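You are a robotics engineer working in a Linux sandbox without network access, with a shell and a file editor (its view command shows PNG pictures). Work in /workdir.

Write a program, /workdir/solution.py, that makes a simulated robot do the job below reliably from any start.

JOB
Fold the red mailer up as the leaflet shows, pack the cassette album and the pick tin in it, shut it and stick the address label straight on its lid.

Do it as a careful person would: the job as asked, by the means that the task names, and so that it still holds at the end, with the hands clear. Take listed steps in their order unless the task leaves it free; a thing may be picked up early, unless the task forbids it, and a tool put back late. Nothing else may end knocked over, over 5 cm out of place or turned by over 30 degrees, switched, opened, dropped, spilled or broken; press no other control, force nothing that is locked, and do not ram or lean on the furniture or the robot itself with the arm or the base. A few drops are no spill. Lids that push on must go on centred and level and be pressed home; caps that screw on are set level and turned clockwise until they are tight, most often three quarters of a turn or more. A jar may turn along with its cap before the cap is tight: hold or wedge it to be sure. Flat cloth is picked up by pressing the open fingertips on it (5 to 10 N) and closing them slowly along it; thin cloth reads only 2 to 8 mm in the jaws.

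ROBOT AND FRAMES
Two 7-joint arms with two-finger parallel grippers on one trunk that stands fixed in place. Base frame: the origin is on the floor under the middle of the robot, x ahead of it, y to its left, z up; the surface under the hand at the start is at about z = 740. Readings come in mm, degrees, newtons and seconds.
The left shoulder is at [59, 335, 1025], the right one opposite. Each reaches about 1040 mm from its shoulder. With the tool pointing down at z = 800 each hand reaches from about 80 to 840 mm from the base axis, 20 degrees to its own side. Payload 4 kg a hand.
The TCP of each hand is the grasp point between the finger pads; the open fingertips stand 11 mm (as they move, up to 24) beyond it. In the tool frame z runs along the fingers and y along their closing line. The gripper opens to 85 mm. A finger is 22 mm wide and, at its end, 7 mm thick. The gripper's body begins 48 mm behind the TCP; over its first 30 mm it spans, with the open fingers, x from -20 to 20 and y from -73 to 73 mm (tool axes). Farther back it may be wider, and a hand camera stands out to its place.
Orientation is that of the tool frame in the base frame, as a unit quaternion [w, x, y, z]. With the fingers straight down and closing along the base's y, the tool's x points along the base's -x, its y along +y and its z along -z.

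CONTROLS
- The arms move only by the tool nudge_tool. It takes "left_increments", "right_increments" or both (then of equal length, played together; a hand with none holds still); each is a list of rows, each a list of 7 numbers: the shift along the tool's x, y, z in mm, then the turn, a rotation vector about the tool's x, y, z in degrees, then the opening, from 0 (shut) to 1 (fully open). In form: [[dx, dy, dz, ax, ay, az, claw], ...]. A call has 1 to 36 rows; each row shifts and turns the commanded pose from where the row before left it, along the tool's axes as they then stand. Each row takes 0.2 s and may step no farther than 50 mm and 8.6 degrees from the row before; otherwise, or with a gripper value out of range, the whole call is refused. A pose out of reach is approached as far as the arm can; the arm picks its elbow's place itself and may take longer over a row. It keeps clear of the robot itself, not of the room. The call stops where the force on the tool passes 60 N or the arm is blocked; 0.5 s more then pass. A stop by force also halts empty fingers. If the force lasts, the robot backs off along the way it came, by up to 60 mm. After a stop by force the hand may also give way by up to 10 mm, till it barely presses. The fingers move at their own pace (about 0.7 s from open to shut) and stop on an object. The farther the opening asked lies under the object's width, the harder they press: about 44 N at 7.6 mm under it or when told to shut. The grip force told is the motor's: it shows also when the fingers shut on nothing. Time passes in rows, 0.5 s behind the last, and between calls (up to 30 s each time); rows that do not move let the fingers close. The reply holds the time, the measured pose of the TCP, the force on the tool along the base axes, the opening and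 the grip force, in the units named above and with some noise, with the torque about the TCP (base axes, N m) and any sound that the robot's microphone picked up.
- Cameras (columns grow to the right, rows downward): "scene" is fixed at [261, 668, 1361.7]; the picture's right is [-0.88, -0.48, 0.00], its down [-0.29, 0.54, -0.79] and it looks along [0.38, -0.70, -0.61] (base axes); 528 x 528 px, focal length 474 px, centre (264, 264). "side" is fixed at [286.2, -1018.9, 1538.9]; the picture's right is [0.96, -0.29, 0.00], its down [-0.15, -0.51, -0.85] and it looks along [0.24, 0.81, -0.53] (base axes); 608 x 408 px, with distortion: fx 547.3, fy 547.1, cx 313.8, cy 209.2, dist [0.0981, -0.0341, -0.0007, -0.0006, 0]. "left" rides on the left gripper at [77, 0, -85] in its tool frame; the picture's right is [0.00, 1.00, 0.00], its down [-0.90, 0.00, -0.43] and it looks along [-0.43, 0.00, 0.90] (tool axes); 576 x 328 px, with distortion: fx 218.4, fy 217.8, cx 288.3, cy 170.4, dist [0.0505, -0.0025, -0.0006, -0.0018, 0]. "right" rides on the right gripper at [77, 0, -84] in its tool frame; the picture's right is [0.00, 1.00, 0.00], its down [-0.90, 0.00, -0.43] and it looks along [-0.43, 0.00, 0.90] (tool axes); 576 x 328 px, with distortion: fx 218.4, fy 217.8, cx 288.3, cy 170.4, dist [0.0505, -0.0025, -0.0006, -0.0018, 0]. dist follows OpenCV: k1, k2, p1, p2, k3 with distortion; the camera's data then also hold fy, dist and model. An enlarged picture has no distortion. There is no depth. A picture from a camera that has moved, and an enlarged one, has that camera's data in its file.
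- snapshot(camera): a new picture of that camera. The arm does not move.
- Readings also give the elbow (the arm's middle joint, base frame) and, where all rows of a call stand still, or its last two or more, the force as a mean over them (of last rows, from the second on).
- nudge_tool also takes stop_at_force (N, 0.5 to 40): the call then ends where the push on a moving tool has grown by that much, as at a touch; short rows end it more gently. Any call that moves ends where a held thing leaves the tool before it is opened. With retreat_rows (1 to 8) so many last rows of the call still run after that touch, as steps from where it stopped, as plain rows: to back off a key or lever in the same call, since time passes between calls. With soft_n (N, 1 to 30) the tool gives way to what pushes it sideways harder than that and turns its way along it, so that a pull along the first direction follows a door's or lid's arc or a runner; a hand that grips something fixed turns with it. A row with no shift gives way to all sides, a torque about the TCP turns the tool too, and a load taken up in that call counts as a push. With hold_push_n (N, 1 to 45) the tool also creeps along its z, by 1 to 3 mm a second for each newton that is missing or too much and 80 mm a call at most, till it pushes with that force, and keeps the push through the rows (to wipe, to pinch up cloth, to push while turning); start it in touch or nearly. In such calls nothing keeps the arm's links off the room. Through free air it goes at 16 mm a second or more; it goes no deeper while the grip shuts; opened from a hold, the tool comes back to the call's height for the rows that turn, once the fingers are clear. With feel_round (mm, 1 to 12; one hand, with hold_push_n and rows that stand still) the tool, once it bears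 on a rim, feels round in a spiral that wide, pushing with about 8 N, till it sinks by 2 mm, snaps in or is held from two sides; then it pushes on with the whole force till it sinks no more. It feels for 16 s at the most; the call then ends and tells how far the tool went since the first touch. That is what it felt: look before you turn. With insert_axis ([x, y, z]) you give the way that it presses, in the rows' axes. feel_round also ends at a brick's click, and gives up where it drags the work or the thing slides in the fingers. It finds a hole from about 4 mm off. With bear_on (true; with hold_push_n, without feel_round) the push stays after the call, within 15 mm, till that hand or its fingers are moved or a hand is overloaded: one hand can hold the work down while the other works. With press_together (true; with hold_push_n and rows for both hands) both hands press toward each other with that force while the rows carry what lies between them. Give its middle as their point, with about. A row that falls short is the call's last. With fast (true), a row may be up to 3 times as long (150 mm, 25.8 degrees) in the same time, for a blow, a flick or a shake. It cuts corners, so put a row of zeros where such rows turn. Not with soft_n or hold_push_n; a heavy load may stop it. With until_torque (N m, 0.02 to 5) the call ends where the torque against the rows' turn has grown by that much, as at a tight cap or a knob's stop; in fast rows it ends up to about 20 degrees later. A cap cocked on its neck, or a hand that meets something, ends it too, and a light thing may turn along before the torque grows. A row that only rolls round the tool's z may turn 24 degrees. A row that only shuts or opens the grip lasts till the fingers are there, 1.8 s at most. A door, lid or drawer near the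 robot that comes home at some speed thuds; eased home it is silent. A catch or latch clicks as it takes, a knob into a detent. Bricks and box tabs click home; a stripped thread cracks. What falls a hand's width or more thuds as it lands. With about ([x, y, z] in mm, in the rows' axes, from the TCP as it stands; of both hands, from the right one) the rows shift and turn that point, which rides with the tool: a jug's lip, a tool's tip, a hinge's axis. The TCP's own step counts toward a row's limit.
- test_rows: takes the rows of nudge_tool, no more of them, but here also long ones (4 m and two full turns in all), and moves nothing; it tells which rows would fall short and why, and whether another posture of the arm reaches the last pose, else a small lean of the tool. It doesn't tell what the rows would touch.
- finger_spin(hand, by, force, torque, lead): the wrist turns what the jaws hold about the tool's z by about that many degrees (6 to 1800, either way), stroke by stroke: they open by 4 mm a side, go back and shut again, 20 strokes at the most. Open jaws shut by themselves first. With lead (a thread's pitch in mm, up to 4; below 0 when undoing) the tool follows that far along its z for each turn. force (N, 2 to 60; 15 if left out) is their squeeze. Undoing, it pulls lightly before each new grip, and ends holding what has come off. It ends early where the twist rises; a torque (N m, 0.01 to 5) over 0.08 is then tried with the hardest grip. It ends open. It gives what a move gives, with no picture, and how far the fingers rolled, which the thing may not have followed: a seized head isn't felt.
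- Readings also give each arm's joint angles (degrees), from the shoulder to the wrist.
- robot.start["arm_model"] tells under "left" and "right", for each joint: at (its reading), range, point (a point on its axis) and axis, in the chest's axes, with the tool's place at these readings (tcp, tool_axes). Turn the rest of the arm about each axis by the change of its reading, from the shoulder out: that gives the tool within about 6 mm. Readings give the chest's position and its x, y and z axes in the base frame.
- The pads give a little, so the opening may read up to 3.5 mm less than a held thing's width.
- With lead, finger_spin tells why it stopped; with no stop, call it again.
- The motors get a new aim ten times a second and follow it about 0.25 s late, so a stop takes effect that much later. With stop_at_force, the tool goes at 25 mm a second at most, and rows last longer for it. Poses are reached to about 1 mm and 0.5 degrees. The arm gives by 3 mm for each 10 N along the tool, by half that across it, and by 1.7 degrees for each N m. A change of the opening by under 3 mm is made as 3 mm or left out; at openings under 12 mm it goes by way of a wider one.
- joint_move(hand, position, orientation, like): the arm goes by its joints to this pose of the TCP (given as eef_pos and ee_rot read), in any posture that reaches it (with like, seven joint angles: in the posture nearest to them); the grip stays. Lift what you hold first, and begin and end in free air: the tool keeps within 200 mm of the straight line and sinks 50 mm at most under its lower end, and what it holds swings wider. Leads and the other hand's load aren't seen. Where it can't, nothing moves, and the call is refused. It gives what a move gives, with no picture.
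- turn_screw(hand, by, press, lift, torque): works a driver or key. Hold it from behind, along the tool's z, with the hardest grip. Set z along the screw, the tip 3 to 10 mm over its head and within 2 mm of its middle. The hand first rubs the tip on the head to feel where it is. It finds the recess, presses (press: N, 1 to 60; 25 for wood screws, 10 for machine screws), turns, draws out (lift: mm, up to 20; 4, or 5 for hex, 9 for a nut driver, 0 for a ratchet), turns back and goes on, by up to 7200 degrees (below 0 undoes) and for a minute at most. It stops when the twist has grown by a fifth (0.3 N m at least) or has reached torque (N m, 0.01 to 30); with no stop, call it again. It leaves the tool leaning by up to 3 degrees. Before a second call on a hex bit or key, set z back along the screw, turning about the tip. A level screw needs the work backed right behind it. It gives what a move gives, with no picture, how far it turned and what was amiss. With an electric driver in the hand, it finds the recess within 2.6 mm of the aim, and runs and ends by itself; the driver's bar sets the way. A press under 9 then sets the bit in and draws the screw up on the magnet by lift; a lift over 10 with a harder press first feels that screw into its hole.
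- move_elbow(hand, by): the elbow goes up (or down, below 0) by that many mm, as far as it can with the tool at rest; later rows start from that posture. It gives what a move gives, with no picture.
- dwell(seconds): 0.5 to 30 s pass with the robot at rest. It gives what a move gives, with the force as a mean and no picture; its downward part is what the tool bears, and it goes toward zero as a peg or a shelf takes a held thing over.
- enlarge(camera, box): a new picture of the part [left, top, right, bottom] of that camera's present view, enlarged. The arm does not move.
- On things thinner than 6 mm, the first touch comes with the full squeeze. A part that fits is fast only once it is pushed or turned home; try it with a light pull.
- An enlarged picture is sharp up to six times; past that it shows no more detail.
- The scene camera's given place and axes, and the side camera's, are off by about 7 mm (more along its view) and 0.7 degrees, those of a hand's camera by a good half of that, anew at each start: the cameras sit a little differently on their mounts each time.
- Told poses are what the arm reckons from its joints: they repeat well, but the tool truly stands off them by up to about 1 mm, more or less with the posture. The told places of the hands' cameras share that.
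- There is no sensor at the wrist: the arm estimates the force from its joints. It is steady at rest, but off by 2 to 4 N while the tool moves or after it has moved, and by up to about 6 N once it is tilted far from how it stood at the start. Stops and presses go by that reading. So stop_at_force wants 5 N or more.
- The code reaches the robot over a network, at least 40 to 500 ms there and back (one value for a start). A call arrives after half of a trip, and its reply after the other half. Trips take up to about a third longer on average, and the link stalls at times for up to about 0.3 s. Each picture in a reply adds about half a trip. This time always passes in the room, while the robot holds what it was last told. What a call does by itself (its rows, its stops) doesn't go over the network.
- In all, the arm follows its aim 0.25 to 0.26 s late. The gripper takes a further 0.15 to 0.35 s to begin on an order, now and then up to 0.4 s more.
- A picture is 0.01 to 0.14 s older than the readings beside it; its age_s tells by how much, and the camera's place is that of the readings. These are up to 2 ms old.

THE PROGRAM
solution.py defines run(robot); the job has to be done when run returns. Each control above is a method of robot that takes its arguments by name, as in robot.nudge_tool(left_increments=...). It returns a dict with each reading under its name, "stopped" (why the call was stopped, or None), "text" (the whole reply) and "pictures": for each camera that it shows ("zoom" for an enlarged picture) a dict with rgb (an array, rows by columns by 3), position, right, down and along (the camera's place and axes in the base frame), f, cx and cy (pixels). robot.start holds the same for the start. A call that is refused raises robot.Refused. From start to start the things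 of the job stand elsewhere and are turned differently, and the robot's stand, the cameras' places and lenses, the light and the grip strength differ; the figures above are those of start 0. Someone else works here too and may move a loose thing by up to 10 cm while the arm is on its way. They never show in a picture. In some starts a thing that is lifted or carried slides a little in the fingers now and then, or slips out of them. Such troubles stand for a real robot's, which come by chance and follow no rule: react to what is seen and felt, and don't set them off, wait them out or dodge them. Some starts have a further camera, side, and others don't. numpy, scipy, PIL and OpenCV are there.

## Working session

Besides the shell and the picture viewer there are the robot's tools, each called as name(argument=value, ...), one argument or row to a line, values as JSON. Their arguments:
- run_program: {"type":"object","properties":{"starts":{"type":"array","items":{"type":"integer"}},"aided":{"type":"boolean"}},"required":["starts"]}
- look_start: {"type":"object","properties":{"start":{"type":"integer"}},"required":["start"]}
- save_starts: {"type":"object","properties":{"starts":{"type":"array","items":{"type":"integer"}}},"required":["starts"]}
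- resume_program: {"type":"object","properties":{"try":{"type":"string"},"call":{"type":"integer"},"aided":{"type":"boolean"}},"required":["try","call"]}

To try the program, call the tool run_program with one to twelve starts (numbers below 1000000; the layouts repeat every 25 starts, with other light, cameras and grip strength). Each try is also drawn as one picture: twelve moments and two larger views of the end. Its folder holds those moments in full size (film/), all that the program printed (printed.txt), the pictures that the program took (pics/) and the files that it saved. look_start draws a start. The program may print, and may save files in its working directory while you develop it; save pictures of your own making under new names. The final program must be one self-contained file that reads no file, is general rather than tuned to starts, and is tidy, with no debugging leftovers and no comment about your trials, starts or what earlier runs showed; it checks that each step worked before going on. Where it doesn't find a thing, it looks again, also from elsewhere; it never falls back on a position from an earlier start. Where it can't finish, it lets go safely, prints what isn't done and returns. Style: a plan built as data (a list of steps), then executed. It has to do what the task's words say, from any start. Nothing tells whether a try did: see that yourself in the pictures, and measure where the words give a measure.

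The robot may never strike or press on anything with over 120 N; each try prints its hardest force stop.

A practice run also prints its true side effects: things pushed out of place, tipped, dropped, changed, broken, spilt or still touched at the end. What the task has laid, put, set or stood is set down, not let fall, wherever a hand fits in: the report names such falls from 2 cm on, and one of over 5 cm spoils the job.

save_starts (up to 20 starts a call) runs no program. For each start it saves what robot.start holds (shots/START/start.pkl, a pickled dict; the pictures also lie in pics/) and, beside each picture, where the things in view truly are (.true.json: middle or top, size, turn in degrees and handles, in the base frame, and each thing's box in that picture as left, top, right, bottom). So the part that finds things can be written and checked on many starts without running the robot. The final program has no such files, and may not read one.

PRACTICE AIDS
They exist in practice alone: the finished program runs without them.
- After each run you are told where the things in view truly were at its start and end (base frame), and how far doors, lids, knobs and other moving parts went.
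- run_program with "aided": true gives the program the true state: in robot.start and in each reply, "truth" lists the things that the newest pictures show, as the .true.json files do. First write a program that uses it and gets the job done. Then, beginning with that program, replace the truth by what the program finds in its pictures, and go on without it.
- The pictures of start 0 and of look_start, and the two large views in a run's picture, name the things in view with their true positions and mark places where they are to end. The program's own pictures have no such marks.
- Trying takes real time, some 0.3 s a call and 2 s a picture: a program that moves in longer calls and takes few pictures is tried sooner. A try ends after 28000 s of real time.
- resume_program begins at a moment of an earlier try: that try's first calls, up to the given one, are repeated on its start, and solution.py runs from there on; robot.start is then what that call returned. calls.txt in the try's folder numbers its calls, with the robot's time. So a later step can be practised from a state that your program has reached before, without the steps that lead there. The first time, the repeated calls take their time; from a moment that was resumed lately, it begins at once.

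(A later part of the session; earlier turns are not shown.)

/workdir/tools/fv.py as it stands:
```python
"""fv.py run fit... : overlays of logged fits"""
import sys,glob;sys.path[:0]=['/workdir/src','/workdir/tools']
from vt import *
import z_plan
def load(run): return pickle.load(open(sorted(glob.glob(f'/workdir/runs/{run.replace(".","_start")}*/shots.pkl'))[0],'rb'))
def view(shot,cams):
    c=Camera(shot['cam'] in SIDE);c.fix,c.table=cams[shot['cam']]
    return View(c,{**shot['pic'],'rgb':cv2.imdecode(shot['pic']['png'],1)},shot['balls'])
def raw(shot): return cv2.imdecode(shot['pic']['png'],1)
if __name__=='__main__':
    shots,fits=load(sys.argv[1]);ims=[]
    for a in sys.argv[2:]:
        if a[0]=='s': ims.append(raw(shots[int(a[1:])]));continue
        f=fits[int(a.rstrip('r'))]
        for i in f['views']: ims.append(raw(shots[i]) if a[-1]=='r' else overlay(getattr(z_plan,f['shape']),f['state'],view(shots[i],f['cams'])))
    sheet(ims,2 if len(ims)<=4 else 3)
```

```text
truly, parts that move: red mailer right front ear turns from 90 (shut) to 0 (open) degrees: -0 at the start, -32.7 to 154.7 on the way, 89.4 at the end; red mailer right inner wall turns from 90 (shut) to 0 (open) degrees: 0 at the start, 0 to 109.7 on the way, 90.3 at the end; red mailer right wall top turns from 90 (shut) to 0 (open) degrees: 0 at the start, 0 to 94.7 on the way, 88.9 at the end; red mailer right outer wall turns from 90 (shut) to 0 (open) degrees: -0 at the start, -0 to 90.5 on the way, 89.4 at the end; red mailer left inner wall turns from 90 (shut) to 0 (open) degrees: 0 at the start, 0 to 109.6 on the way, 90.2 at the end; red mailer front wall turns from 90 (shut) to 0 (open) degrees: 0 at the start, 0 to 147.7 on the way, 88.1 at the end; red mailer right back ear turns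 from 90 (shut) to 0 (open) degrees: 0 at the start, 0 to 167 on the way, 89.5 at the end; red mailer left wall top turns from 90 (shut) to 0 (open) degrees: 0 at the start, 0 to 92 on the way, 89 at the end

start 303: the program ran to its end; ended at 1093 s after 425 calls; force stops 0; side effects: none; picture: runs/099_start303/film.png
truly, at the start (base frame, mm): red mailer middle [609.0, 116.0, 741.0], turned -94.0 degrees; cassette album middle [772.0, 279.0, 774.0], turned -93.0 degrees; red mailer inside top [613.0, 116.0, 743.0], turned -94.0 degrees; pick tin middle [660.0, 362.0, 750.0], turned -70.0 degrees; address label middle [655.0, -332.0, 816.0], turned -78.0 degrees; red mailer right inner wall middle [598.0, -55.0, 742.0], turned to 0.0 degrees (shut 90.0, open 0.0); red mailer right wall top middle [600.0, -26.0, 742.0], turned to 0.0 degrees (shut 90.0, open 0.0); red mailer right front ear middle [524.0, 13.0, 741.0], turned to 0.0 degrees (shut 90.0, open 0.0); red mailer right outer wall middle [602.0, 2.0, 741.0], turned to 0.0 degrees (shut 90.0, open 0.0); red mailer right back ear middle [680.0, 3.0, 741.0], turned to 0.0 degrees (shut 90.0, open 0.0); label feeder middle [707.0, -321.0, 777.0], turned -78.0 degrees; red mailer left front ear middle [539.0, 230.0, 742.0], turned to -0.0 degrees (shut 90.0, open 0.0); red mailer front wall middle [530.0, 122.0, 741.0], turned to -0.0 degrees (shut 90.0, open 0.0); red mailer right lid wing middle [761.0, 10.0, 741.0], turned to 0.0 degrees (shut 90.0, open 0.0); red mailer left wall top middle [619.0, 259.0, 742.0], turned to 0.0 degrees (shut 90.0, open 0.0); red mailer left outer wall middle [617.0, 230.0, 742.0], turned to 0.0 degrees (shut 90.0, open 0.0)
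truly, at the end (base frame, mm): red mailer middle [610.0, -8.0, 741.0], turned -88.0 degrees; cassette album middle [603.0, -10.0, 751.0], turned -87.0 degrees; red mailer inside top [614.0, -8.0, 743.0], turned -88.0 degrees; pick tin middle [608.0, -20.0, 770.0], turned -87.0 degrees; address label middle [615.0, -8.0, 792.0], turned -88.0 degrees; red mailer right wall top middle [613.0, -93.0, 793.0], turned to 87.4 degrees (shut 90.0, open 0.0); red mailer right front ear middle [581.0, -94.0, 767.0], turned to 89.4 degrees (shut 90.0, open 0.0); red mailer left wall top middle [607.0, 77.0, 793.0], turned to 88.0 degrees (shut 90.0, open 0.0); label feeder middle [707.0, -321.0, 777.0], turned -78.0 degrees; red mailer left front ear middle [575.0, 76.0, 767.0], turned to 89.4 degrees (shut 90.0, open 0.0); red mailer right outer wall middle [613.0, -96.0, 767.0], turned to 89.4 degrees (shut 90.0, open 0.0); red mailer right inner wall middle [613.0, -89.0, 768.0], turned to 91.8 degrees (shut 90.0, open 0.0); red mailer left outer wall middle [606.0, 81.0, 767.0], turned to 89.4 degrees (shut 90.0, open 0.0); red mailer right lid wing middle [619.0, -80.0, 772.0], turned to 103.3 degrees (shut 90.0, open 0.0); red mailer left inner wall middle [607.0, 73.0, 768.0], turned to 91.2 degrees (shut 90.0, open 0.0); red mailer left lid wing middle [614.0, 65.0, 772.0], turned to 103.3 degrees (shut 90.0, open 0.0)
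truly, parts that move: red mailer right inner wall turns from 90 (shut) to 0 (open) degrees: 0 at the start, 0 to 108.9 on the way, 91.8 at the end; red mailer right wall top turns from 90 (shut) to 0 (open) degrees: 0 at the start, 0 to 93.8 on the way, 87.4 at the end; red mailer right front ear turns from 90 (shut) to 0 (open) degrees: 0 at the start, -27 to 152.6 on the way, 89.4 at the end; red mailer right outer wall turns from 90 (shut) to 0 (open) degrees: 0 at the start, 0 to 90.5 on the way, 89.4 at the end; red mailer right back ear turns from 90 (shut) to 0 (open) degrees: 0 at the start, 0 to 164.1 on the way, 89.4 at the end; red mailer left front ear turns from 90 (shut) to 0 (open) degrees: -0 at the start, -27 to 162 on the way, 89.4 at the end; red mailer front wall turns from 90 (shut) to 0 (open) degrees: -0 at the start, -0 to 145.8 on the way, 86.9 at the end; red mailer right lid wing turns from 90 (shut) to 0 (open) degrees: 0 at the start, 0 to 172 on the way, 103.3 at the end

start 304: the program ran to its end; ended at 1103 s after 433 calls; force stops 0; side effects: none; picture: runs/099_start304/film.png
truly, at the start (base frame, mm): red mailer middle [626.0, 10.0, 741.0], turned -79.0 degrees; cassette album middle [750.0, 226.0, 774.0], turned -54.0 degrees; red mailer inside top [630.0, 11.0, 743.0], turned -79.0 degrees; pick tin middle [609.0, 302.0, 750.0], turned -83.0 degrees; address label middle [727.0, -303.0, 816.0], turned -95.0 degrees; red mailer left inner wall middle [594.0, 178.0, 741.0], turned to 0.0 degrees (shut 90.0, open 0.0); red mailer right front ear middle [570.0, -111.0, 741.0], turned to -0.0 degrees (shut 90.0, open 0.0); red mailer left wall top middle [599.0, 150.0, 741.0], turned to 0.0 degrees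 (shut 90.0, open 0.0); red mailer left front ear middle [529.0, 102.0, 741.0], turned to -0.0 degrees (shut 90.0, open 0.0); red mailer front wall middle [549.0, -5.0, 741.0], turned to 0.0 degrees (shut 90.0, open 0.0); red mailer left outer wall middle [605.0, 122.0, 741.0], turned to -0.0 degrees (shut 90.0, open 0.0); red mailer right outer wall middle [648.0, -102.0, 741.0], turned to -0.0 degrees (shut 90.0, open 0.0); red mailer right wall top middle [653.0, -130.0, 741.0], turned to 0.0 degrees (shut 90.0, open 0.0); red mailer right inner wall middle [659.0, -158.0, 741.0], turned to 0.0 degrees (shut 90.0, open 0.0); red mailer left back ear middle [683.0, 131.0, 741.0], turned to 0.0 degrees (shut 90.0, open 0.0); red mailer right back ear middle [724.0, -82.0, 741.0], turned to 0.0 degrees (shut 90.0, open 0.0)
truly, at the end (base frame, mm): red mailer middle [560.0, -9.0, 741.0], turned -88.0 degrees; cassette album middle [551.0, -11.0, 751.0], turned -88.0 degrees; red mailer inside top [564.0, -9.0, 743.0], turned -88.0 degrees; pick tin middle [555.0, -21.0, 770.0], turned -88.0 degrees; address label middle [565.0, -8.0, 792.0], turned -89.0 degrees; red mailer right wall top middle [563.0, -94.0, 793.0], turned to 89.6 degrees (shut 90.0, open 0.0); red mailer left wall top middle [557.0, 76.0, 793.0], turned to 90.1 degrees (shut 90.0, open 0.0); red mailer right front ear middle [531.0, -95.0, 767.0], turned to 89.4 degrees (shut 90.0, open 0.0); red mailer right outer wall middle [563.0, -98.0, 767.0], turned to 89.4 degrees (shut 90.0, open 0.0); red mailer left front ear middle [525.0, 75.0, 767.0], turned to 89.4 degrees (shut 90.0, open 0.0); red mailer right inner wall middle [563.0, -91.0, 768.0], turned to 89.6 degrees (shut 90.0, open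 0.0); red mailer right lid wing middle [568.0, -82.0, 772.0], turned to 103.3 degrees (shut 90.0, open 0.0); red mailer left outer wall middle [556.0, 79.0, 767.0], turned to 89.4 degrees (shut 90.0, open 0.0); red mailer left inner wall middle [557.0, 72.0, 767.0], turned to 89.1 degrees (shut 90.0, open 0.0); red mailer right back ear middle [595.0, -93.0, 768.0], turned to 89.4 degrees (shut 90.0, open 0.0); red mailer left lid wing middle [563.0, 64.0, 772.0], turned to 103.3 degrees (shut 90.0, open 0.0)
truly, parts that move: red mailer left inner wall turns from 90 (shut) to 0 (open) degrees: 0 at the start, 0 to 109.1 on the way, 89.1 at the end; red mailer right front ear turns from 90 (shut) to 0 (open) degrees: -0 at the start, -27.9 to 155.2 on the way, 89.4 at the end; red mailer left wall top turns from 90 (shut) to 0 (open) degrees: 0 at the start, 0 to 92.9 on the way, 90.1 at the end; red mailer left front ear turns from 90 (shut) to 0 (open) degrees: -0 at the start, -27.9 to 160 on the way, 89.4 at the end; red mailer front wall turns from 90 (shut) to 0 (open) degrees: 0 at the start, 0 to 146.6 on the way, 87.1 at the end; red mailer left outer wall turns from 90 (shut) to 0 (open) degrees: -0 at the start, -0 to 90.6 on the way, 89.4 at the end; red mailer right outer wall turns from 90 (shut) to 0 (open) degrees: -0 at the start, -0 to 90.5 on the way, 89.4 at the end; red mailer right wall top turns from 90 (shut) to 0 (open) degrees: 0 at the start, 0 to 94.4 on the way, 89.6 at the end

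start 305: the program ran to its end; ended at 1265 s after 456 calls; force stops 0; side effects: none; picture: runs/099_start305/film.png
truly, at the start (base frame, mm): red mailer middle [637.0, -169.0, 741.0], turned -76.0 degrees; cassette album middle [853.0, 137.0, 774.0], turned -51.0 degrees; red mailer inside top [641.0, -168.0, 743.0], turned -76.0 degrees; pick tin middle [598.0, 176.0, 750.0], turned -96.0 degrees; address label middle [745.0, -376.0, 816.0], turned -109.0 degrees; red mailer right front ear middle [587.0, -293.0, 741.0], turned to -0.0 degrees (shut 90.0, open 0.0); red mailer left inner wall middle [596.0, -2.0, 741.0], turned to 0.0 degrees (shut 90.0, open 0.0); red mailer left wall top middle [603.0, -30.0, 741.0], turned to 0.0 degrees (shut 90.0, open 0.0); red mailer right wall top middle [672.0, -307.0, 741.0], turned to 0.0 degrees (shut 90.0, open 0.0); red mailer right inner wall middle [678.0, -335.0, 741.0], turned to 0.0 degrees (shut 90.0, open 0.0); red mailer right outer wall middle [665.0, -279.0, 741.0], turned to -0.0 degrees (shut 90.0, open 0.0); red mailer front wall middle [560.0, -188.0, 741.0], turned to 0.0 degrees (shut 90.0, open 0.0); red mailer left outer wall middle [610.0, -58.0, 741.0], turned to -0.0 degrees (shut 90.0, open 0.0); red mailer left front ear middle [535.0, -82.0, 741.0], turned to -0.0 degrees (shut 90.0, open 0.0); red mailer left back ear middle [687.0, -45.0, 741.0], turned to 0.0 degrees (shut 90.0, open 0.0); red mailer right back ear middle [739.0, -255.0, 741.0], turned to 0.0 degrees (shut 90.0, open 0.0)
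truly, at the end (base frame, mm): red mailer middle [608.0, -42.0, 741.0], turned -85.0 degrees; cassette album middle [596.0, -44.0, 751.0], turned -85.0 degrees; red mailer inside top [612.0, -42.0, 743.0], turned -85.0 degrees; pick tin middle [605.0, -54.0, 770.0], turned -83.0 degrees; address label middle [614.0, -41.0, 792.0], turned -85.0 degrees; red mailer right wall top middle [616.0, -127.0, 793.0], turned to 87.9 degrees (shut 90.0, open 0.0); red mailer right front ear middle [584.0, -130.0, 767.0], turned to 89.4 degrees (shut 90.0, open 0.0); red mailer right outer wall middle [617.0, -131.0, 767.0], turned to 89.4 degrees (shut 90.0, open 0.0); red mailer right inner wall middle [616.0, -124.0, 768.0], turned to 91.3 degrees (shut 90.0, open 0.0); red mailer right lid wing middle [621.0, -114.0, 772.0], turned to 103.3 degrees (shut 90.0, open 0.0); red mailer right back ear middle [649.0, -124.0, 768.0], turned to 89.4 degrees (shut 90.0, open 0.0); red mailer front wall middle [553.0, -48.0, 767.0], turned to 86.5 degrees (shut 90.0, open 0.0); red mailer left wall top middle [600.0, 42.0, 793.0], turned to 88.3 degrees (shut 90.0, open 0.0); red mailer tuck flap middle [560.0, -47.0, 766.0], turned to 80.5 degrees (shut 90.0, open 0.0); red mailer lid middle [615.0, -42.0, 790.0], turned to 97.9 degrees (shut 90.0, open 0.0); red mailer left front ear middle [568.0, 39.0, 767.0], turned to 89.4 degrees (shut 90.0, open 0.0)
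truly, parts that move: red mailer right front ear turns from 90 (shut) to 0 (open) degrees: -0 at the start, -27.9 to 153.8 on the way, 89.4 at the end; red mailer left inner wall turns from 90 (shut) to 0 (open) degrees: 0 at the start, 0 to 109.5 on the way, 90.9 at the end; red mailer left wall top turns from 90 (shut) to 0 (open) degrees: 0 at the start, 0 to 90.8 on the way, 88.3 at the end; red mailer right wall top turns from 90 (shut) to 0 (open) degrees: 0 at the start, 0 to 93.7 on the way, 87.9 at the end; red mailer right inner wall turns from 90 (shut) to 0 (open) degrees: 0 at the start, 0 to 109.3 on the way, 91.3 at the end; red mailer right outer wall turns from 90 (shut) to 0 (open) degrees: -0 at the start, -0 to 90.5 on the way, 89.4 at the end; red mailer front wall turns from 90 (shut) to 0 (open) degrees: 0 at the start, 0 to 146.6 on the way, 86.5 at the end; red mailer left outer wall turns from 90 (shut) to 0 (open) degrees: -0 at the start, -0 to 90.6 on the way, 89.4 at the end

start 306: the program ran to its end; ended at 1035 s after 417 calls; force stops 0; side effects: none; picture: runs/099_start306/film.png
truly, at the start (base frame, mm): red mailer middle [622.0, 0.0, 741.0], turned -103.0 degrees; cassette album middle [755.0, 170.0, 774.0], turned -77.0 degrees; red mailer inside top [626.0, -1.0, 743.0], turned -103.0 degrees; pick tin middle [731.0, 318.0, 750.0], turned -82.0 degrees; address label middle [770.0, -359.0, 816.0], turned -112.0 degrees; red mailer right front ear middle [522.0, -89.0, 741.0], turned to -0.0 degrees (shut 90.0, open 0.0); red mailer right inner wall middle [585.0, -167.0, 741.0], turned to 0.0 degrees (shut 90.0, open 0.0); red mailer right wall top middle [591.0, -140.0, 741.0], turned to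 0.0 degrees (shut 90.0, open 0.0); red mailer left front ear middle [570.0, 122.0, 741.0], turned to -0.0 degrees (shut 90.0, open 0.0); red mailer right outer wall middle [597.0, -112.0, 741.0], turned to -0.0 degrees (shut 90.0, open 0.0); red mailer left inner wall middle [660.0, 167.0, 741.0], turned to 0.0 degrees (shut 90.0, open 0.0); red mailer left wall top middle [654.0, 139.0, 741.0], turned to 0.0 degrees (shut 90.0, open 0.0); red mailer left outer wall middle [647.0, 111.0, 741.0], turned to -0.0 degrees (shut 90.0, open 0.0); red mailer right back ear middle [675.0, -123.0, 741.0], turned to 0.0 degrees (shut 90.0, open 0.0); red mailer front wall middle [545.0, 17.0, 741.0], turned to -0.0 degrees (shut 90.0, open 0.0); red mailer back wall middle [700.0, -18.0, 741.0], turned to -0.0 degrees (shut 90.0, open 0.0)
truly, at the end (base frame, mm): red mailer middle [609.0, -73.0, 741.0], turned -89.0 degrees; cassette album middle [601.0, -75.0, 751.0], turned -89.0 degrees; red mailer inside top [613.0, -73.0, 743.0], turned -89.0 degrees; pick tin middle [609.0, -85.0, 770.0], turned -88.0 degrees; address label middle [615.0, -72.0, 792.0], turned -89.0 degrees; red mailer right wall top middle [610.0, -158.0, 793.0], turned to 88.6 degrees (shut 90.0, open 0.0); red mailer right front ear middle [578.0, -159.0, 767.0], turned to 89.4 degrees (shut 90.0, open 0.0); red mailer right outer wall middle [610.0, -162.0, 767.0], turned to 89.4 degrees (shut 90.0, open 0.0); red mailer right inner wall middle [610.0, -155.0, 768.0], turned to 90.6 degrees (shut 90.0, open 0.0); red mailer right lid wing middle [616.0, -146.0, 772.0], turned to 103.3 degrees (shut 90.0, open 0.0); red mailer right back ear middle [643.0, -158.0, 768.0], turned to 89.4 degrees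 (shut 90.0, open 0.0); red mailer front wall middle [553.0, -74.0, 767.0], turned to 86.1 degrees (shut 90.0, open 0.0); red mailer tuck flap middle [561.0, -74.0, 766.0], turned to 79.9 degrees (shut 90.0, open 0.0); red mailer lid middle [616.0, -73.0, 790.0], turned to 98.4 degrees (shut 90.0, open 0.0); red mailer left wall top middle [607.0, 12.0, 793.0], turned to 89.0 degrees (shut 90.0, open 0.0); red mailer left front ear middle [575.0, 11.0, 767.0], turned to 89.4 degrees (shut 90.0, open 0.0)
truly, parts that move: red mailer right front ear turns from 90 (shut) to 0 (open) degrees: -0 at the start, -27.9 to 155.6 on the way, 89.4 at the end; red mailer right inner wall turns from 90 (shut) to 0 (open) degrees: 0 at the start, 0 to 109.2 on the way, 90.6 at the end; red mailer right wall top turns from 90 (shut) to 0 (open) degrees: 0 at the start, 0 to 94.3 on the way, 88.6 at the end; red mailer left front ear turns from 90 (shut) to 0 (open) degrees: -0 at the start, -27.9 to 161.4 on the way, 89.4 at the end; red mailer right outer wall turns from 90 (shut) to 0 (open) degrees: -0 at the start, -0 to 90.5 on the way, 89.4 at the end; red mailer left inner wall turns from 90 (shut) to 0 (open) degrees: 0 at the start, 0 to 109.5 on the way, 90.2 at the end; red mailer left wall top turns from 90 (shut) to 0 (open) degrees: 0 at the start, 0 to 92.3 on the way, 89 at the end; red mailer left outer wall turns from 90 (shut) to 0 (open) degrees: -0 at the start, -0 to 90.5 on the way, 89.4 at the end

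start 307: the program ran to its end; ended at 1139 s after 459 calls; force stops 0; side effects: none; picture: runs/099_start307/film.png
truly, at the start (base frame, mm): red mailer middle [593.0, 71.0, 741.0], turned -92.0 degrees; cassette album middle [747.0, 345.0, 774.0], turned -52.0 degrees; red mailer inside top [597.0, 70.0, 743.0], turned -92.0 degrees; pick tin middle [593.0, 347.0, 750.0], turned -89.0 degrees; address label middle [722.0, -218.0, 816.0], turned -103.0 degrees; red mailer right front ear middle [512.0, -35.0, 741.0], turned to -0.0 degrees (shut 90.0, open 0.0); red mailer right wall top middle [589.0, -72.0, 741.0], turned to 0.0 degrees (shut 90.0, open 0.0); red mailer right inner wall middle [588.0, -101.0, 741.0], turned to 0.0 degrees (shut 90.0, open 0.0); red mailer right outer wall middle [590.0, -43.0, 741.0], turned to -0.0 degrees (shut 90.0, open 0.0); red mailer right back ear middle [668.0, -40.0, 741.0], turned to 0.0 degrees (shut 90.0, open 0.0); red mailer front wall middle [514.0, 73.0, 741.0], turned to 0.0 degrees (shut 90.0, open 0.0); red mailer back wall middle [672.0, 68.0, 741.0], turned to -0.0 degrees (shut 90.0, open 0.0); red mailer right lid wing middle [749.0, -29.0, 741.0], turned to 0.0 degrees (shut 90.0, open 0.0); label feeder middle [774.0, -230.0, 777.0], turned -103.0 degrees; red mailer lid middle [750.0, 66.0, 741.0], turned to -0.0 degrees (shut 90.0, open 0.0); red mailer left front ear middle [518.0, 181.0, 741.0], turned to -0.0 degrees (shut 90.0, open 0.0)
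truly, at the end (base frame, mm): red mailer middle [558.0, -15.0, 741.0], turned -87.0 degrees; address label middle [564.0, -16.0, 792.0], turned -88.0 degrees; red mailer right wall top middle [562.0, -100.0, 793.0], turned to 88.5 degrees (shut 90.0, open 0.0); red mailer right front ear middle [530.0, -101.0, 767.0], turned to 89.4 degrees (shut 90.0, open 0.0); red mailer left wall top middle [553.0, 71.0, 793.0], turned to 89.3 degrees (shut 90.0, open 0.0); red mailer right outer wall middle [562.0, -103.0, 767.0], turned to 89.4 degrees (shut 90.0, open 0.0); red mailer right inner wall middle [562.0, -96.0, 768.0], turned to 90.7 degrees (shut 90.0, open 0.0); red mailer right lid wing middle [568.0, -87.0, 772.0], turned to 103.3 degrees (shut 90.0, open 0.0); red mailer left front ear middle [522.0, 69.0, 767.0], turned to 89.4 degrees (shut 90.0, open 0.0); red mailer left outer wall middle [553.0, 74.0, 767.0], turned to 89.4 degrees (shut 90.0, open 0.0); red mailer right back ear middle [595.0, -98.0, 768.0], turned to 89.4 degrees (shut 90.0, open 0.0); red mailer left inner wall middle [554.0, 67.0, 768.0], turned to 89.9 degrees (shut 90.0, open 0.0); red mailer left lid wing middle [560.0, 58.0, 772.0], turned to 103.3 degrees (shut 90.0, open 0.0); red mailer front wall middle [502.0, -17.0, 767.0], turned to 87.0 degrees (shut 90.0, open 0.0); red mailer lid middle [565.0, -14.0, 790.0], turned to 98.4 degrees (shut 90.0, open 0.0); red mailer tuck flap middle [510.0, -17.0, 766.0], turned to 80.0 degrees (shut 90.0, open 0.0)
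truly, parts that move: red mailer right front ear turns from 90 (shut) to 0 (open) degrees: -0 at the start, -27.8 to 157.5 on the way, 89.4 at the end; red mailer right wall top turns from 90 (shut) to 0 (open) degrees: 0 at the start, 0 to 93.2 on the way, 88.5 at the end; red mailer right inner wall turns from 90 (shut) to 0 (open) degrees: 0 at the start, 0 to 109.5 on the way, 90.7 at the end; red mailer right outer wall turns from 90 (shut) to 0 (open) degrees: -0 at the start, -0 to 90.5 on the way, 89.4 at the end; red mailer right back ear turns from 90 (shut) to 0 (open) degrees: 0 at the start, 0 to 165 on the way, 89.4 at the end; red mailer front wall turns from 90 (shut) to 0 (open) degrees: 0 at the start, 0 to 146.1 on the way, 87 at the end; red mailer back wall turns from 90 (shut) to 0 (open) degrees: -0 at the start, -3.6 to 108.4 on the way, 84 at the end; red mailer right lid wing turns from 90 (shut) to 0 (open) degrees: 0 at the start, 0 to 172 on the way, 103.3 at the end

start 308: the program ran to its end; ended at 1057 s after 447 calls; force stops 0; side effects: none; picture: runs/099_start308/film.png
truly, at the start (base frame, mm): red mailer middle [601.0, 23.0, 741.0], turned -89.0 degrees; cassette album middle [824.0, 297.0, 774.0], turned -81.0 degrees; red mailer inside top [605.0, 23.0, 743.0], turned -89.0 degrees; pick tin middle [722.0, 261.0, 750.0], turned -66.0 degrees; address label middle [732.0, -233.0, 816.0], turned -115.0 degrees; red mailer right front ear middle [525.0, -87.0, 741.0], turned to -0.0 degrees (shut 90.0, open 0.0); red mailer right wall top middle [603.0, -120.0, 741.0], turned to 0.0 degrees (shut 90.0, open 0.0); red mailer right inner wall middle [604.0, -148.0, 741.0], turned to 0.0 degrees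 (shut 90.0, open 0.0); red mailer right outer wall middle [603.0, -91.0, 741.0], turned to -0.0 degrees (shut 90.0, open 0.0); red mailer front wall middle [522.0, 22.0, 741.0], turned to 0.0 degrees (shut 90.0, open 0.0); red mailer left inner wall middle [599.0, 194.0, 741.0], turned to 0.0 degrees (shut 90.0, open 0.0); red mailer left front ear middle [522.0, 130.0, 741.0], turned to -0.0 degrees (shut 90.0, open 0.0); red mailer left wall top middle [599.0, 166.0, 741.0], turned to 0.0 degrees (shut 90.0, open 0.0); red mailer left outer wall middle [600.0, 137.0, 741.0], turned to -0.0 degrees (shut 90.0, open 0.0); red mailer right back ear middle [681.0, -85.0, 741.0], turned to 0.0 degrees (shut 90.0, open 0.0); red mailer left back ear middle [678.0, 132.0, 741.0], turned to 0.0 degrees (shut 90.0, open 0.0)
truly, at the end (base frame, mm): red mailer middle [561.0, -8.0, 741.0], turned -87.0 degrees; cassette album middle [554.0, -11.0, 751.0], turned -87.0 degrees; red mailer inside top [565.0, -8.0, 743.0], turned -87.0 degrees; pick tin middle [560.0, -19.0, 770.0], turned -87.0 degrees; address label middle [567.0, -7.0, 792.0], turned -87.0 degrees; red mailer right wall top middle [565.0, -93.0, 793.0], turned to 87.5 degrees (shut 90.0, open 0.0); red mailer left wall top middle [557.0, 77.0, 793.0], turned to 89.1 degrees (shut 90.0, open 0.0); red mailer right front ear middle [534.0, -94.0, 767.0], turned to 89.4 degrees (shut 90.0, open 0.0); red mailer right outer wall middle [566.0, -96.0, 767.0], turned to 89.4 degrees (shut 90.0, open 0.0); red mailer left front ear middle [525.0, 76.0, 767.0], turned to 89.4 degrees (shut 90.0, open 0.0); red mailer right inner wall middle [565.0, -89.0, 768.0], turned to 91.7 degrees (shut 90.0, open 0.0);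 red mailer right lid wing middle [571.0, -80.0, 772.0], turned to 103.3 degrees (shut 90.0, open 0.0); red mailer left outer wall middle [557.0, 81.0, 767.0], turned to 89.4 degrees (shut 90.0, open 0.0); red mailer left inner wall middle [557.0, 74.0, 768.0], turned to 90.1 degrees (shut 90.0, open 0.0); red mailer right back ear middle [599.0, -91.0, 768.0], turned to 89.5 degrees (shut 90.0, open 0.0); red mailer left lid wing middle [564.0, 65.0, 772.0], turned to 103.3 degrees (shut 90.0, open 0.0)
truly, parts that move: red mailer right front ear turns from 90 (shut) to 0 (open) degrees: -0 at the start, -27.9 to 156.1 on the way, 89.4 at the end; red mailer right wall top turns from 90 (shut) to 0 (open) degrees: 0 at the start, 0 to 93.9 on the way, 87.5 at the end; red mailer right inner wall turns from 90 (shut) to 0 (open) degrees: 0 at the start, 0 to 108.8 on the way, 91.7 at the end; red mailer right outer wall turns from 90 (shut) to 0 (open) degrees: -0 at the start, -0 to 90.5 on the way, 89.4 at the end; red mailer front wall turns from 90 (shut) to 0 (open) degrees: 0 at the start, 0 to 146.6 on the way, 87.2 at the end; red mailer left inner wall turns from 90 (shut) to 0 (open) degrees: 0 at the start, 0 to 108.4 on the way, 90.1 at the end; red mailer left front ear turns from 90 (shut) to 0 (open) degrees: -0 at the start, -27.9 to 159.1 on the way, 89.4 at the end; red mailer left wall top turns from 90 (shut) to 0 (open) degrees: 0 at the start, 0 to 92 on the way, 89.1 at the end

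start 309: the program ran to its end; ended at 1128 s after 431 calls; force stops 0; side effects: none; picture: runs/099_start309/film.png
truly, at the start (base frame, mm): red mailer middle [621.0, 8.0, 741.0], turned -89.0 degrees; cassette album middle [807.0, 332.0, 774.0], turned -58.0 degrees; red mailer inside top [625.0, 8.0, 743.0], turned -89.0 degrees; pick tin middle [569.0, 314.0, 750.0], turned -96.0 degrees; address label middle [720.0, -249.0, 816.0], turned -104.0 degrees; red mailer right front ear middle [546.0, -103.0, 741.0], turned to -0.0 degrees (shut 90.0, open 0.0); red mailer right outer wall middle [624.0, -106.0, 741.0], turned to -0.0 degrees (shut 90.0, open 0.0); red mailer right wall top middle [625.0, -135.0, 741.0], turned to 0.0 degrees (shut 90.0, open 0.0); red mailer right inner wall middle [626.0, -164.0, 741.0], turned to 0.0 degrees (shut 90.0, open 0.0); red mailer front wall middle [542.0, 6.0, 741.0], turned to 0.0 degrees (shut 90.0, open 0.0); red mailer left front ear middle [541.0, 114.0, 741.0], turned to -0.0 degrees (shut 90.0, open 0.0); red mailer left inner wall middle [617.0, 179.0, 741.0], turned to 0.0 degrees (shut 90.0, open 0.0); red mailer right back ear middle [702.0, -99.0, 741.0], turned to 0.0 degrees (shut 90.0, open 0.0); red mailer left wall top middle [618.0, 150.0, 741.0], turned to 0.0 degrees (shut 90.0, open 0.0); red mailer left outer wall middle [619.0, 122.0, 741.0], turned to -0.0 degrees (shut 90.0, open 0.0); red mailer back wall middle [701.0, 10.0, 741.0], turned to -0.0 degrees (shut 90.0, open 0.0)
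truly, at the end (base frame, mm): red mailer middle [562.0, -8.0, 741.0], turned -84.0 degrees; cassette album middle [553.0, -12.0, 751.0], turned -84.0 degrees; red mailer inside top [566.0, -7.0, 743.0], turned -84.0 degrees; pick tin middle [558.0, -21.0, 770.0], turned -84.0 degrees; address label middle [568.0, -7.0, 792.0], turned -85.0 degrees; red mailer right wall top middle [570.0, -92.0, 793.0], turned to 88.4 degrees (shut 90.0, open 0.0); red mailer left wall top middle [553.0, 77.0, 793.0], turned to 88.7 degrees (shut 90.0, open 0.0); red mailer right front ear middle [538.0, -95.0, 767.0], turned to 89.4 degrees (shut 90.0, open 0.0); red mailer left front ear middle [522.0, 74.0, 767.0], turned to 89.4 degrees (shut 90.0, open 0.0); red mailer right outer wall middle [570.0, -96.0, 767.0], turned to 89.4 degrees (shut 90.0, open 0.0); red mailer left outer wall middle [553.0, 81.0, 767.0], turned to 89.4 degrees (shut 90.0, open 0.0); red mailer right inner wall middle [570.0, -89.0, 768.0], turned to 90.8 degrees (shut 90.0, open 0.0); red mailer right lid wing middle [575.0, -79.0, 772.0], turned to 103.3 degrees (shut 90.0, open 0.0); red mailer left inner wall middle [554.0, 73.0, 768.0], turned to 90.5 degrees (shut 90.0, open 0.0); red mailer left lid wing middle [561.0, 65.0, 772.0], turned to 103.3 degrees (shut 90.0, open 0.0); red mailer left back ear middle [586.0, 80.0, 768.0], turned to 89.4 degrees (shut 90.0, open 0.0)
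truly, parts that move: red mailer right front ear turns from 90 (shut) to 0 (open) degrees: -0 at the start, -27.9 to 155.3 on the way, 89.4 at the end; red mailer right outer wall turns from 90 (shut) to 0 (open) degrees: -0 at the start, -0 to 90.5 on the way, 89.4 at the end; red mailer right wall top turns from 90 (shut) to 0 (open) degrees: 0 at the start, 0 to 93.8 on the way, 88.4 at the end; red mailer right inner wall turns from 90 (shut) to 0 (open) degrees: 0 at the start, 0 to 109.9 on the way, 90.8 at the end; red mailer front wall turns from 90 (shut) to 0 (open) degrees: 0 at the start, 0 to 146.6 on the way, 87.4 at the end; red mailer left front ear turns from 90 (shut) to 0 (open) degrees: -0 at the start, -27.9 to 161.1 on the way, 89.4 at the end; red mailer left inner wall turns from 90 (shut) to 0 (open) degrees: 0 at the start, 0 to 109.1 on the way, 90.5 at the end; red mailer right back ear turns from 90 (shut) to 0 (open) degrees: 0 at the start, 0 to 166.5 on the way, 89.4 at the end

start 310: the program ran to its end; ended at 1062 s after 441 calls; force stops 0; side effects: none; picture: runs/099_start310/film.png
truly, at the start (base frame, mm): red mailer middle [604.0, 15.0, 741.0], turned -90.0 degrees; cassette album middle [835.0, 283.0, 774.0], turned -95.0 degrees; red mailer inside top [608.0, 15.0, 743.0], turned -90.0 degrees; pick tin middle [761.0, 259.0, 750.0], turned -67.0 degrees; address label middle [787.0, -325.0, 816.0], turned -90.0 degrees; red mailer right front ear middle [526.0, -93.0, 741.0], turned to -0.0 degrees (shut 90.0, open 0.0); red mailer front wall middle [525.0, 15.0, 741.0], turned to 0.0 degrees (shut 90.0, open 0.0); red mailer left front ear middle [526.0, 123.0, 741.0], turned to -0.0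 degrees (shut 90.0, open 0.0); red mailer left inner wall middle [604.0, 186.0, 741.0], turned to 0.0 degrees (shut 90.0, open 0.0); red mailer right wall top middle [604.0, -128.0, 741.0], turned to 0.0 degrees (shut 90.0, open 0.0); red mailer right outer wall middle [604.0, -99.0, 741.0], turned to -0.0 degrees (shut 90.0, open 0.0); red mailer right inner wall middle [604.0, -156.0, 741.0], turned to 0.0 degrees (shut 90.0, open 0.0); red mailer left wall top middle [604.0, 158.0, 741.0], turned to 0.0 degrees (shut 90.0, open 0.0); red mailer left outer wall middle [604.0, 129.0, 741.0], turned to -0.0 degrees (shut 90.0, open 0.0); red mailer right back ear middle [683.0, -93.0, 741.0], turned to 0.0 degrees (shut 90.0, open 0.0); red mailer left back ear middle [682.0, 123.0, 741.0], turned to 0.0 degrees (shut 90.0, open 0.0)
truly, at the end (base frame, mm): red mailer middle [555.0, 3.0, 741.0], turned -87.0 degrees; cassette album middle [543.0, -1.0, 751.0], turned -87.0 degrees; pick tin middle [548.0, -10.0, 770.0], turned -87.0 degrees; address label middle [561.0, 2.0, 792.0], turned -88.0 degrees; red mailer left wall top middle [550.0, 88.0, 793.0], turned to 88.5 degrees (shut 90.0, open 0.0); red mailer right wall top middle [559.0, -83.0, 793.0], turned to 87.0 degrees (shut 90.0, open 0.0); red mailer left front ear middle [518.0, 86.0, 767.0], turned to 89.4 degrees (shut 90.0, open 0.0); red mailer right front ear middle [527.0, -84.0, 767.0], turned to 89.4 degrees (shut 90.0, open 0.0); red mailer left outer wall middle [550.0, 91.0, 767.0], turned to 89.4 degrees (shut 90.0, open 0.0); red mailer left inner wall middle [551.0, 84.0, 768.0], turned to 90.7 degrees (shut 90.0, open 0.0); red mailer right outer wall middle [559.0, -86.0, 767.0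], turned to 89.4 degrees (shut 90.0, open 0.0); red mailer left lid wing middle [557.0, 76.0, 772.0], turned to 103.3 degrees (shut 90.0, open 0.0); red mailer right inner wall middle [559.0, -79.0, 768.0], turned to 92.2 degrees (shut 90.0, open 0.0); red mailer left back ear middle [583.0, 89.0, 768.0], turned to 89.4 degrees (shut 90.0, open 0.0); red mailer right lid wing middle [564.0, -70.0, 772.0], turned to 103.3 degrees (shut 90.0, open 0.0); red mailer right back ear middle [592.0, -81.0, 768.0], turned to 89.4 degrees (shut 90.0, open 0.0)
truly, parts that move: red mailer right front ear turns from 90 (shut) to 0 (open) degrees: -0 at the start, -27.9 to 153.9 on the way, 89.4 at the end; red mailer front wall turns from 90 (shut) to 0 (open) degrees: 0 at the start, 0 to 146.5 on the way, 86.2 at the end; red mailer left front ear turns from 90 (shut) to 0 (open) degrees: -0 at the start, -27.9 to 163.2 on the way, 89.4 at the end; red mailer left inner wall turns from 90 (shut) to 0 (open) degrees: 0 at the start, 0 to 108.9 on the way, 90.7 at the end; red mailer right wall top turns from 90 (shut) to 0 (open) degrees: 0 at the start, 0 to 92.4 on the way, 87 at the end; red mailer right outer wall turns from 90 (shut) to 0 (open) degrees: -0 at the start, -0 to 90.5 on the way, 89.4 at the end; red mailer right inner wall turns from 90 (shut) to 0 (open) degrees: 0 at the start, 0 to 109.7 on the way, 92.2 at the end; red mailer left wall top turns from 90 (shut) to 0 (open) degrees: 0 at the start, 0 to 91.8 on the way, 88.5 at the end

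start 311: the program ran to its end; ended at 1118 s after 459 calls; force stops 0; side effects: none; picture: runs/099_start311/film.png
truly, at the start (base frame, mm): red mailer middle [592.0, -14.0, 741.0], turned -94.0 degrees; cassette album middle [822.0, 237.0, 774.0], turned -63.0 degrees; red mailer inside top [596.0, -14.0, 743.0], turned -94.0 degrees; pick tin middle [733.0, 228.0, 750.0], turned -69.0 degrees; address label middle [677.0, -316.0, 816.0], turned -70.0 degrees; red mailer left front ear middle [522.0, 100.0, 741.0], turned to -0.0 degrees (shut 90.0, open 0.0); red mailer left inner wall middle [605.0, 157.0, 741.0], turned to 0.0 degrees (shut 90.0, open 0.0); red mailer left wall top middle [603.0, 129.0, 741.0], turned to 0.0 degrees (shut 90.0, open 0.0); red mailer left outer wall middle [601.0, 100.0, 741.0], turned to -0.0 degrees (shut 90.0, open 0.0); red mailer front wall middle [513.0, -8.0, 741.0], turned to 0.0 degrees (shut 90.0, open 0.0); red mailer left back ear middle [678.0, 89.0, 741.0], turned to 0.0 degrees (shut 90.0, open 0.0); red mailer right front ear middle [507.0, -116.0, 741.0], turned to -0.0 degrees (shut 90.0, open 0.0); red mailer right inner wall middle [580.0, -184.0, 741.0], turned to 0.0 degrees (shut 90.0, open 0.0); red mailer right wall top middle [582.0, -156.0, 741.0], turned to 0.0 degrees (shut 90.0, open 0.0); red mailer right outer wall middle [584.0, -127.0, 741.0], turned to -0.0 degrees (shut 90.0, open 0.0); red mailer back wall middle [672.0, -20.0, 741.0], turned to -0.0 degrees (shut 90.0, open 0.0)
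truly, at the end (base frame, mm): red mailer middle [561.0, -1.0, 741.0], turned -86.0 degrees; cassette album middle [552.0, -3.0, 751.0], turned -86.0 degrees; address label middle [567.0, -3.0, 792.0], turned -87.0 degrees; red mailer left wall top middle [555.0, 84.0, 793.0], turned to 89.0 degrees (shut 90.0, open 0.0); red mailer right wall top middle [568.0, -86.0, 793.0], turned to 88.6 degrees (shut 90.0, open 0.0); red mailer left front ear middle [523.0, 82.0, 767.0], turned to 89.4 degrees (shut 90.0, open 0.0); red mailer right front ear middle [536.0, -88.0, 767.0], turned to 89.4 degrees (shut 90.0, open 0.0); red mailer left outer wall middle [555.0, 88.0, 767.0], turned to 89.4 degrees (shut 90.0, open 0.0); red mailer left inner wall middle [555.0, 81.0, 768.0], turned to 90.2 degrees (shut 90.0, open 0.0); red mailer right outer wall middle [568.0, -89.0, 767.0], turned to 89.4 degrees (shut 90.0, open 0.0); red mailer right inner wall middle [567.0, -82.0, 768.0], turned to 90.6 degrees (shut 90.0, open 0.0); red mailer left lid wing middle [563.0, 72.0, 772.0], turned to 103.3 degrees (shut 90.0, open 0.0); red mailer left back ear middle [588.0, 87.0, 768.0], turned to 89.4 degrees (shut 90.0, open 0.0); red mailer right lid wing middle [573.0, -73.0, 772.0], turned to 103.3 degrees (shut 90.0, open 0.0); red mailer right back ear middle [601.0, -83.0, 768.0], turned to 89.4 degrees (shut 90.0, open 0.0); label feeder middle [727.0, -298.0, 777.0], turned -70.0 degrees
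truly, parts that move: red mailer left front ear turns from 90 (shut) to 0 (open) degrees: -0 at the start, -27.9 to 159.7 on the way, 89.4 at the end; red mailer left inner wall turns from 90 (shut) to 0 (open) degrees: 0 at the start, 0 to 109.1 on the way, 90.2 at the end; red mailer left wall top turns from 90 (shut) to 0 (open) degrees: 0 at the start, 0 to 92.2 on the way, 89 at the end; red mailer left outer wall turns from 90 (shut) to 0 (open) degrees: -0 at the start, -0 to 90.5 on the way, 89.4 at the end; red mailer front wall turns from 90 (shut) to 0 (open) degrees: 0 at the start, 0 to 146.7 on the way, 86.4 at the end; red mailer left back ear turns from 90 (shut) to 0 (open) degrees: 0 at the start, -0.3 to 162.4 on the way, 89.4 at the end; red mailer right front ear turns from 90 (shut) to 0 (open) degrees: -0 at the start, -27.9 to 156 on the way, 89.4 at the end; red mailer right inner wall turns from 90 (shut) to 0 (open) degrees: 0 at the start, 0 to 109 on the way, 90.6 at the end
```

```bash
cd /workdir; for s in 300 301 302 303 304 305 306 307 308 309 310 311; do echo "$s: printed=[$(cat runs/099_start$s/printed.txt 2>/dev/null)] pics=$(ls runs/099_start$s/pics/*.png | wc -l)"; done; ls runs/099_start307 runs/099_start307/film; head -5 runs/099_start307/calls.txt; cat tools/ends.sh; cat tools/audit.py | head -40
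```

```text
300: printed=[] pics=104
301: printed=[] pics=107
302: printed=[] pics=104
303: printed=[] pics=104
304: printed=[] pics=104
305: printed=[] pics=104
306: printed=[] pics=104
307: printed=[] pics=115
308: printed=[] pics=115
309: printed=[] pics=104
310: printed=[] pics=104
311: printed=[] pics=115
runs/099_start307:
calls.txt
film
film.png
pics
printed.txt
solution.py

runs/099_start307/film:
00_0s.png
01_57s.png
02_85s.png
03_129s.png
04_181s.png
05_266s.png
06_358s.png
07_495s.png
08_615s.png
09_846s.png
10_990s.png
11_1139s.png
1 2.3 s nudge_tool
2 2.4 s snapshot
3 2.6 s snapshot
4 2.8 s snapshot
5 3.0 s snapshot
#!/bin/bash
for f in /workdir/runs/$1*/log.txt; do echo "$(basename $(dirname $f)): $(grep -c FAILED $f) $(grep -a END $f | sed -E 's/ (RFE|RBE|RO|RR|RI|LFE|LBE|LO|LR|LI)=(8[6-9]|9[0-4])//g; s/\(old\)//g' | cut -c1-${W:-260})"; done
import sys,glob,collections;sys.path[:0]=['/workdir/src','/workdir/tools']
from fv import *
R=collections.defaultdict(list)
for d in sorted(sum((glob.glob(f'/workdir/runs/{r}_*/shots.pkl') for r in sys.argv[1:]),[])):
    shots,fits=pickle.load(open(d,'rb'));log=open(d.replace('shots.pkl','log.txt')).read()
    for k,f in enumerate(fits):
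        m=re.search(rf'FIT{k} .* m=([\d.]+) n=(\d+)',log);still=f['doubts']=={'x':2,'y':2,'yaw':1}
        off=[abs(f['state'][q]-f['expected'][q]) for q in PLACE]
        R[(still,f['where'].split(':')[0],f['shape'])].append((d.split('/')[3].replace('_start','.')+f'#{k}',float(m[1]),int(m[2]),max(off[:2]),off[2]))
for key,v in sorted(R.items()):
    top=lambda i,s,n=3:' '.join(f'{r[i]:.2g}' if i!=2 else str(r[i]) for r in sorted(v,key=lambda r:s*r[i])[:n+2])+'('+sorted(v,key=lambda r:s*r[i])[0][0]+')'
    print('still' if key[0] else 'fit',*key[1:],len(v),'m',top(1,1),'n',top(2,1),*(('xy',top(3,-1),'yaw',top(4,-1)) if key[0] else ()))
```

View /workdir/runs/099_start307/film.png

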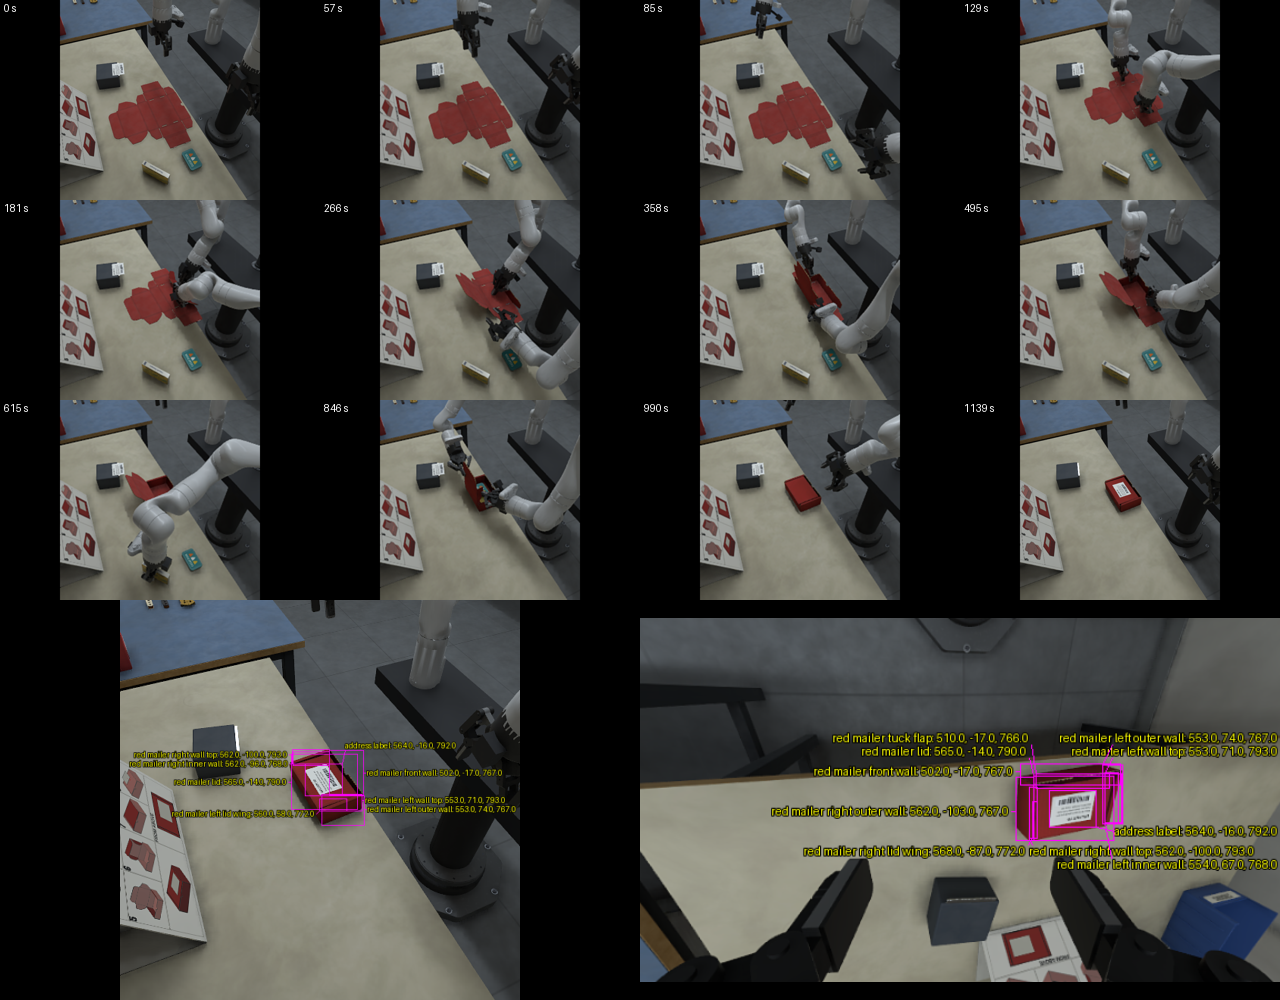

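```bash
cd /workdir && for s in 301 305 307 308 310 311; do echo "== $s"; diff <(awk '{print $4}' runs/099_start300/calls.txt) <(awk '{print $4}' runs/099_start$s/calls.txt) | grep -E '^[0-9]' | tr '\n' ' '; echo; done; ls runs/099_start307/pics/*.png | xargs -n1 basename | tr '\n' ' '; echo; ls runs/099_start300/pics/*.png | xargs -n1 basename | tr '\n' ' '
```

```text
== 301
12a13,14 27c29 40a43,48 57d64 58a66 72a81,82 184,185d193 202,203d209 241d246 376a382,383 397a405,406 423,424d431 
== 305
10a11,12 12a15,16 19a24,25 21a28,29 24a33,37 30a44,45 57,58d71 85a99,100 118a134 131a148,149 143a162,163 145a166,167 176,177d197 184,185d203 214a233 227c246 228a248,250 232a255,256 247a272,273 251a278,279 314,315d341 323,324d348 333a358,359 337a364,365 361a390,391 
== 307
10a11,12 12a15,16 27,28d30 52d53 57,58d57 72a72,73 118a120 184,185d185 202d201 213a213 260a261,282 267a290,291 349a374,383 
== 308
7,8d6 12a11,12 27,28d26 52d49 57,58d53 72a68,69 184,185d180 202,203d196 226a220,221 231d225 239a234 240a236 255a252,254 260a260,261 262a264 263a266 264a268 265a270 266a272 271a278,283 283a296 284a298 285a300 288a304 289a306 295a313,317 302c324 398a421,422 420,421d443 
== 310
36a37,38 52d53 59a61,62 72a76,77 120a126,127 173a181,182 199a209,210 216a228,229 227c240 231,232c244 362a375,376 376a391,392 397a414,415 423,424d440 
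== 311
27,28d26 36a35,36 52d51 57,58d55 72a70,71 162a162 166a167,168 216a219,220 226a231,232 231d236 239a245 240a247 255a263,265 260a271,272 262a275 263a277 264a279 265a281 266a283 271a289,291 283a304 284a306 285a308 288a312 289a314 295a321,325 302c332 337a368,369 359,360d390 362a393,394 376a409,410 397a432,433 423,424d458 
000_left.png 000_right.png 000_scene.png 000_side.png 002_scene.png 003_right.png 004_left.png 005_side.png 010_left.png 015_left.png 020_left.png 027_right.png 029_right.png 032_right.png 036_left.png 038_left.png 040_left.png 043_left.png 045_right.png 048_right.png 050_left.png 053_right.png 056_left.png 057_right.png 066_left.png 069_right.png 072_left.png 073_right.png 082_left.png 084_right.png 090_left.png 091_right.png 104_left.png 106_right.png 113_left.png 114_right.png 129_left.png 131_left.png 135_right.png 136_left.png 147_left.png 150_left.png 157_right.png 159_right.png 174_right.png 176_right.png 197_right.png 199_right.png 207_left.png 209_left.png 218_left.png 220_left.png 233_left.png 236_left.png 252_left.png 254_left.png 258_left.png 260_left.png 265_left.png 267_left.png 281_left.png 283_left.png 285_left.png 287_left.png 289_right.png 292_left.png 294_left.png 296_left.png 304_left.png 306_left.png 308_left.png 310_left.png 312_right.png 314_left.png 317_left.png 319_left.png 324_right.png 333_left.png 335_left.png 337_left.png 339_left.png 342_right.png 344_left.png 346_left.png 348_left.png 353_right.png 360_left.png 362_left.png 364_left.png 366_right.png 371_left.png 377_right.png 379_right.png 403_right.png 405_right.png 425_left.png 428_right.png 430_right.png 436_left.png 438_right.png 443_right.png 445_right.png 449_right.png 455_left.png 457_left.png 461_left.png 463_left.png 477_left.png 479_left.png 482_right.png 483_left.png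 497_left.png 499_right.png 501_left.png 503_left.png 
000_left.png 000_right.png 000_scene.png 000_side.png 002_scene.png 003_right.png 004_left.png 005_side.png 010_left.png 013_left.png 015_left.png 022_right.png 024_right.png 027_right.png 031_left.png 036_left.png 039_left.png 041_left.png 044_right.png 046_right.png 048_left.png 051_right.png 054_left.png 055_right.png 066_left.png 068_right.png 075_left.png 076_right.png 085_left.png 088_right.png 091_left.png 092_right.png 104_left.png 107_right.png 113_left.png 114_right.png 129_left.png 131_left.png 135_right.png 136_left.png 146_left.png 148_left.png 156_right.png 158_right.png 173_right.png 175_right.png 196_right.png 198_right.png 206_left.png 208_left.png 217_left.png 221_left.png 235_left.png 237_left.png 253_left.png 255_left.png 259_left.png 262_left.png 266_left.png 268_left.png 282_left.png 284_left.png 286_left.png 288_left.png 290_right.png 292_left.png 295_left.png 297_left.png 302_right.png 309_left.png 311_left.png 313_left.png 316_left.png 318_right.png 320_left.png 322_left.png 324_left.png 329_right.png 336_left.png 338_left.png 341_left.png 343_right.png 347_left.png 353_right.png 355_right.png 379_right.png 381_right.png 402_left.png 404_right.png 408_right.png 410_right.png 414_right.png 421_left.png 423_left.png 427_left.png 429_left.png 442_left.png 444_left.png 448_right.png 449_left.png 462_left.png 464_right.png 466_left.png 468_left.png 
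```

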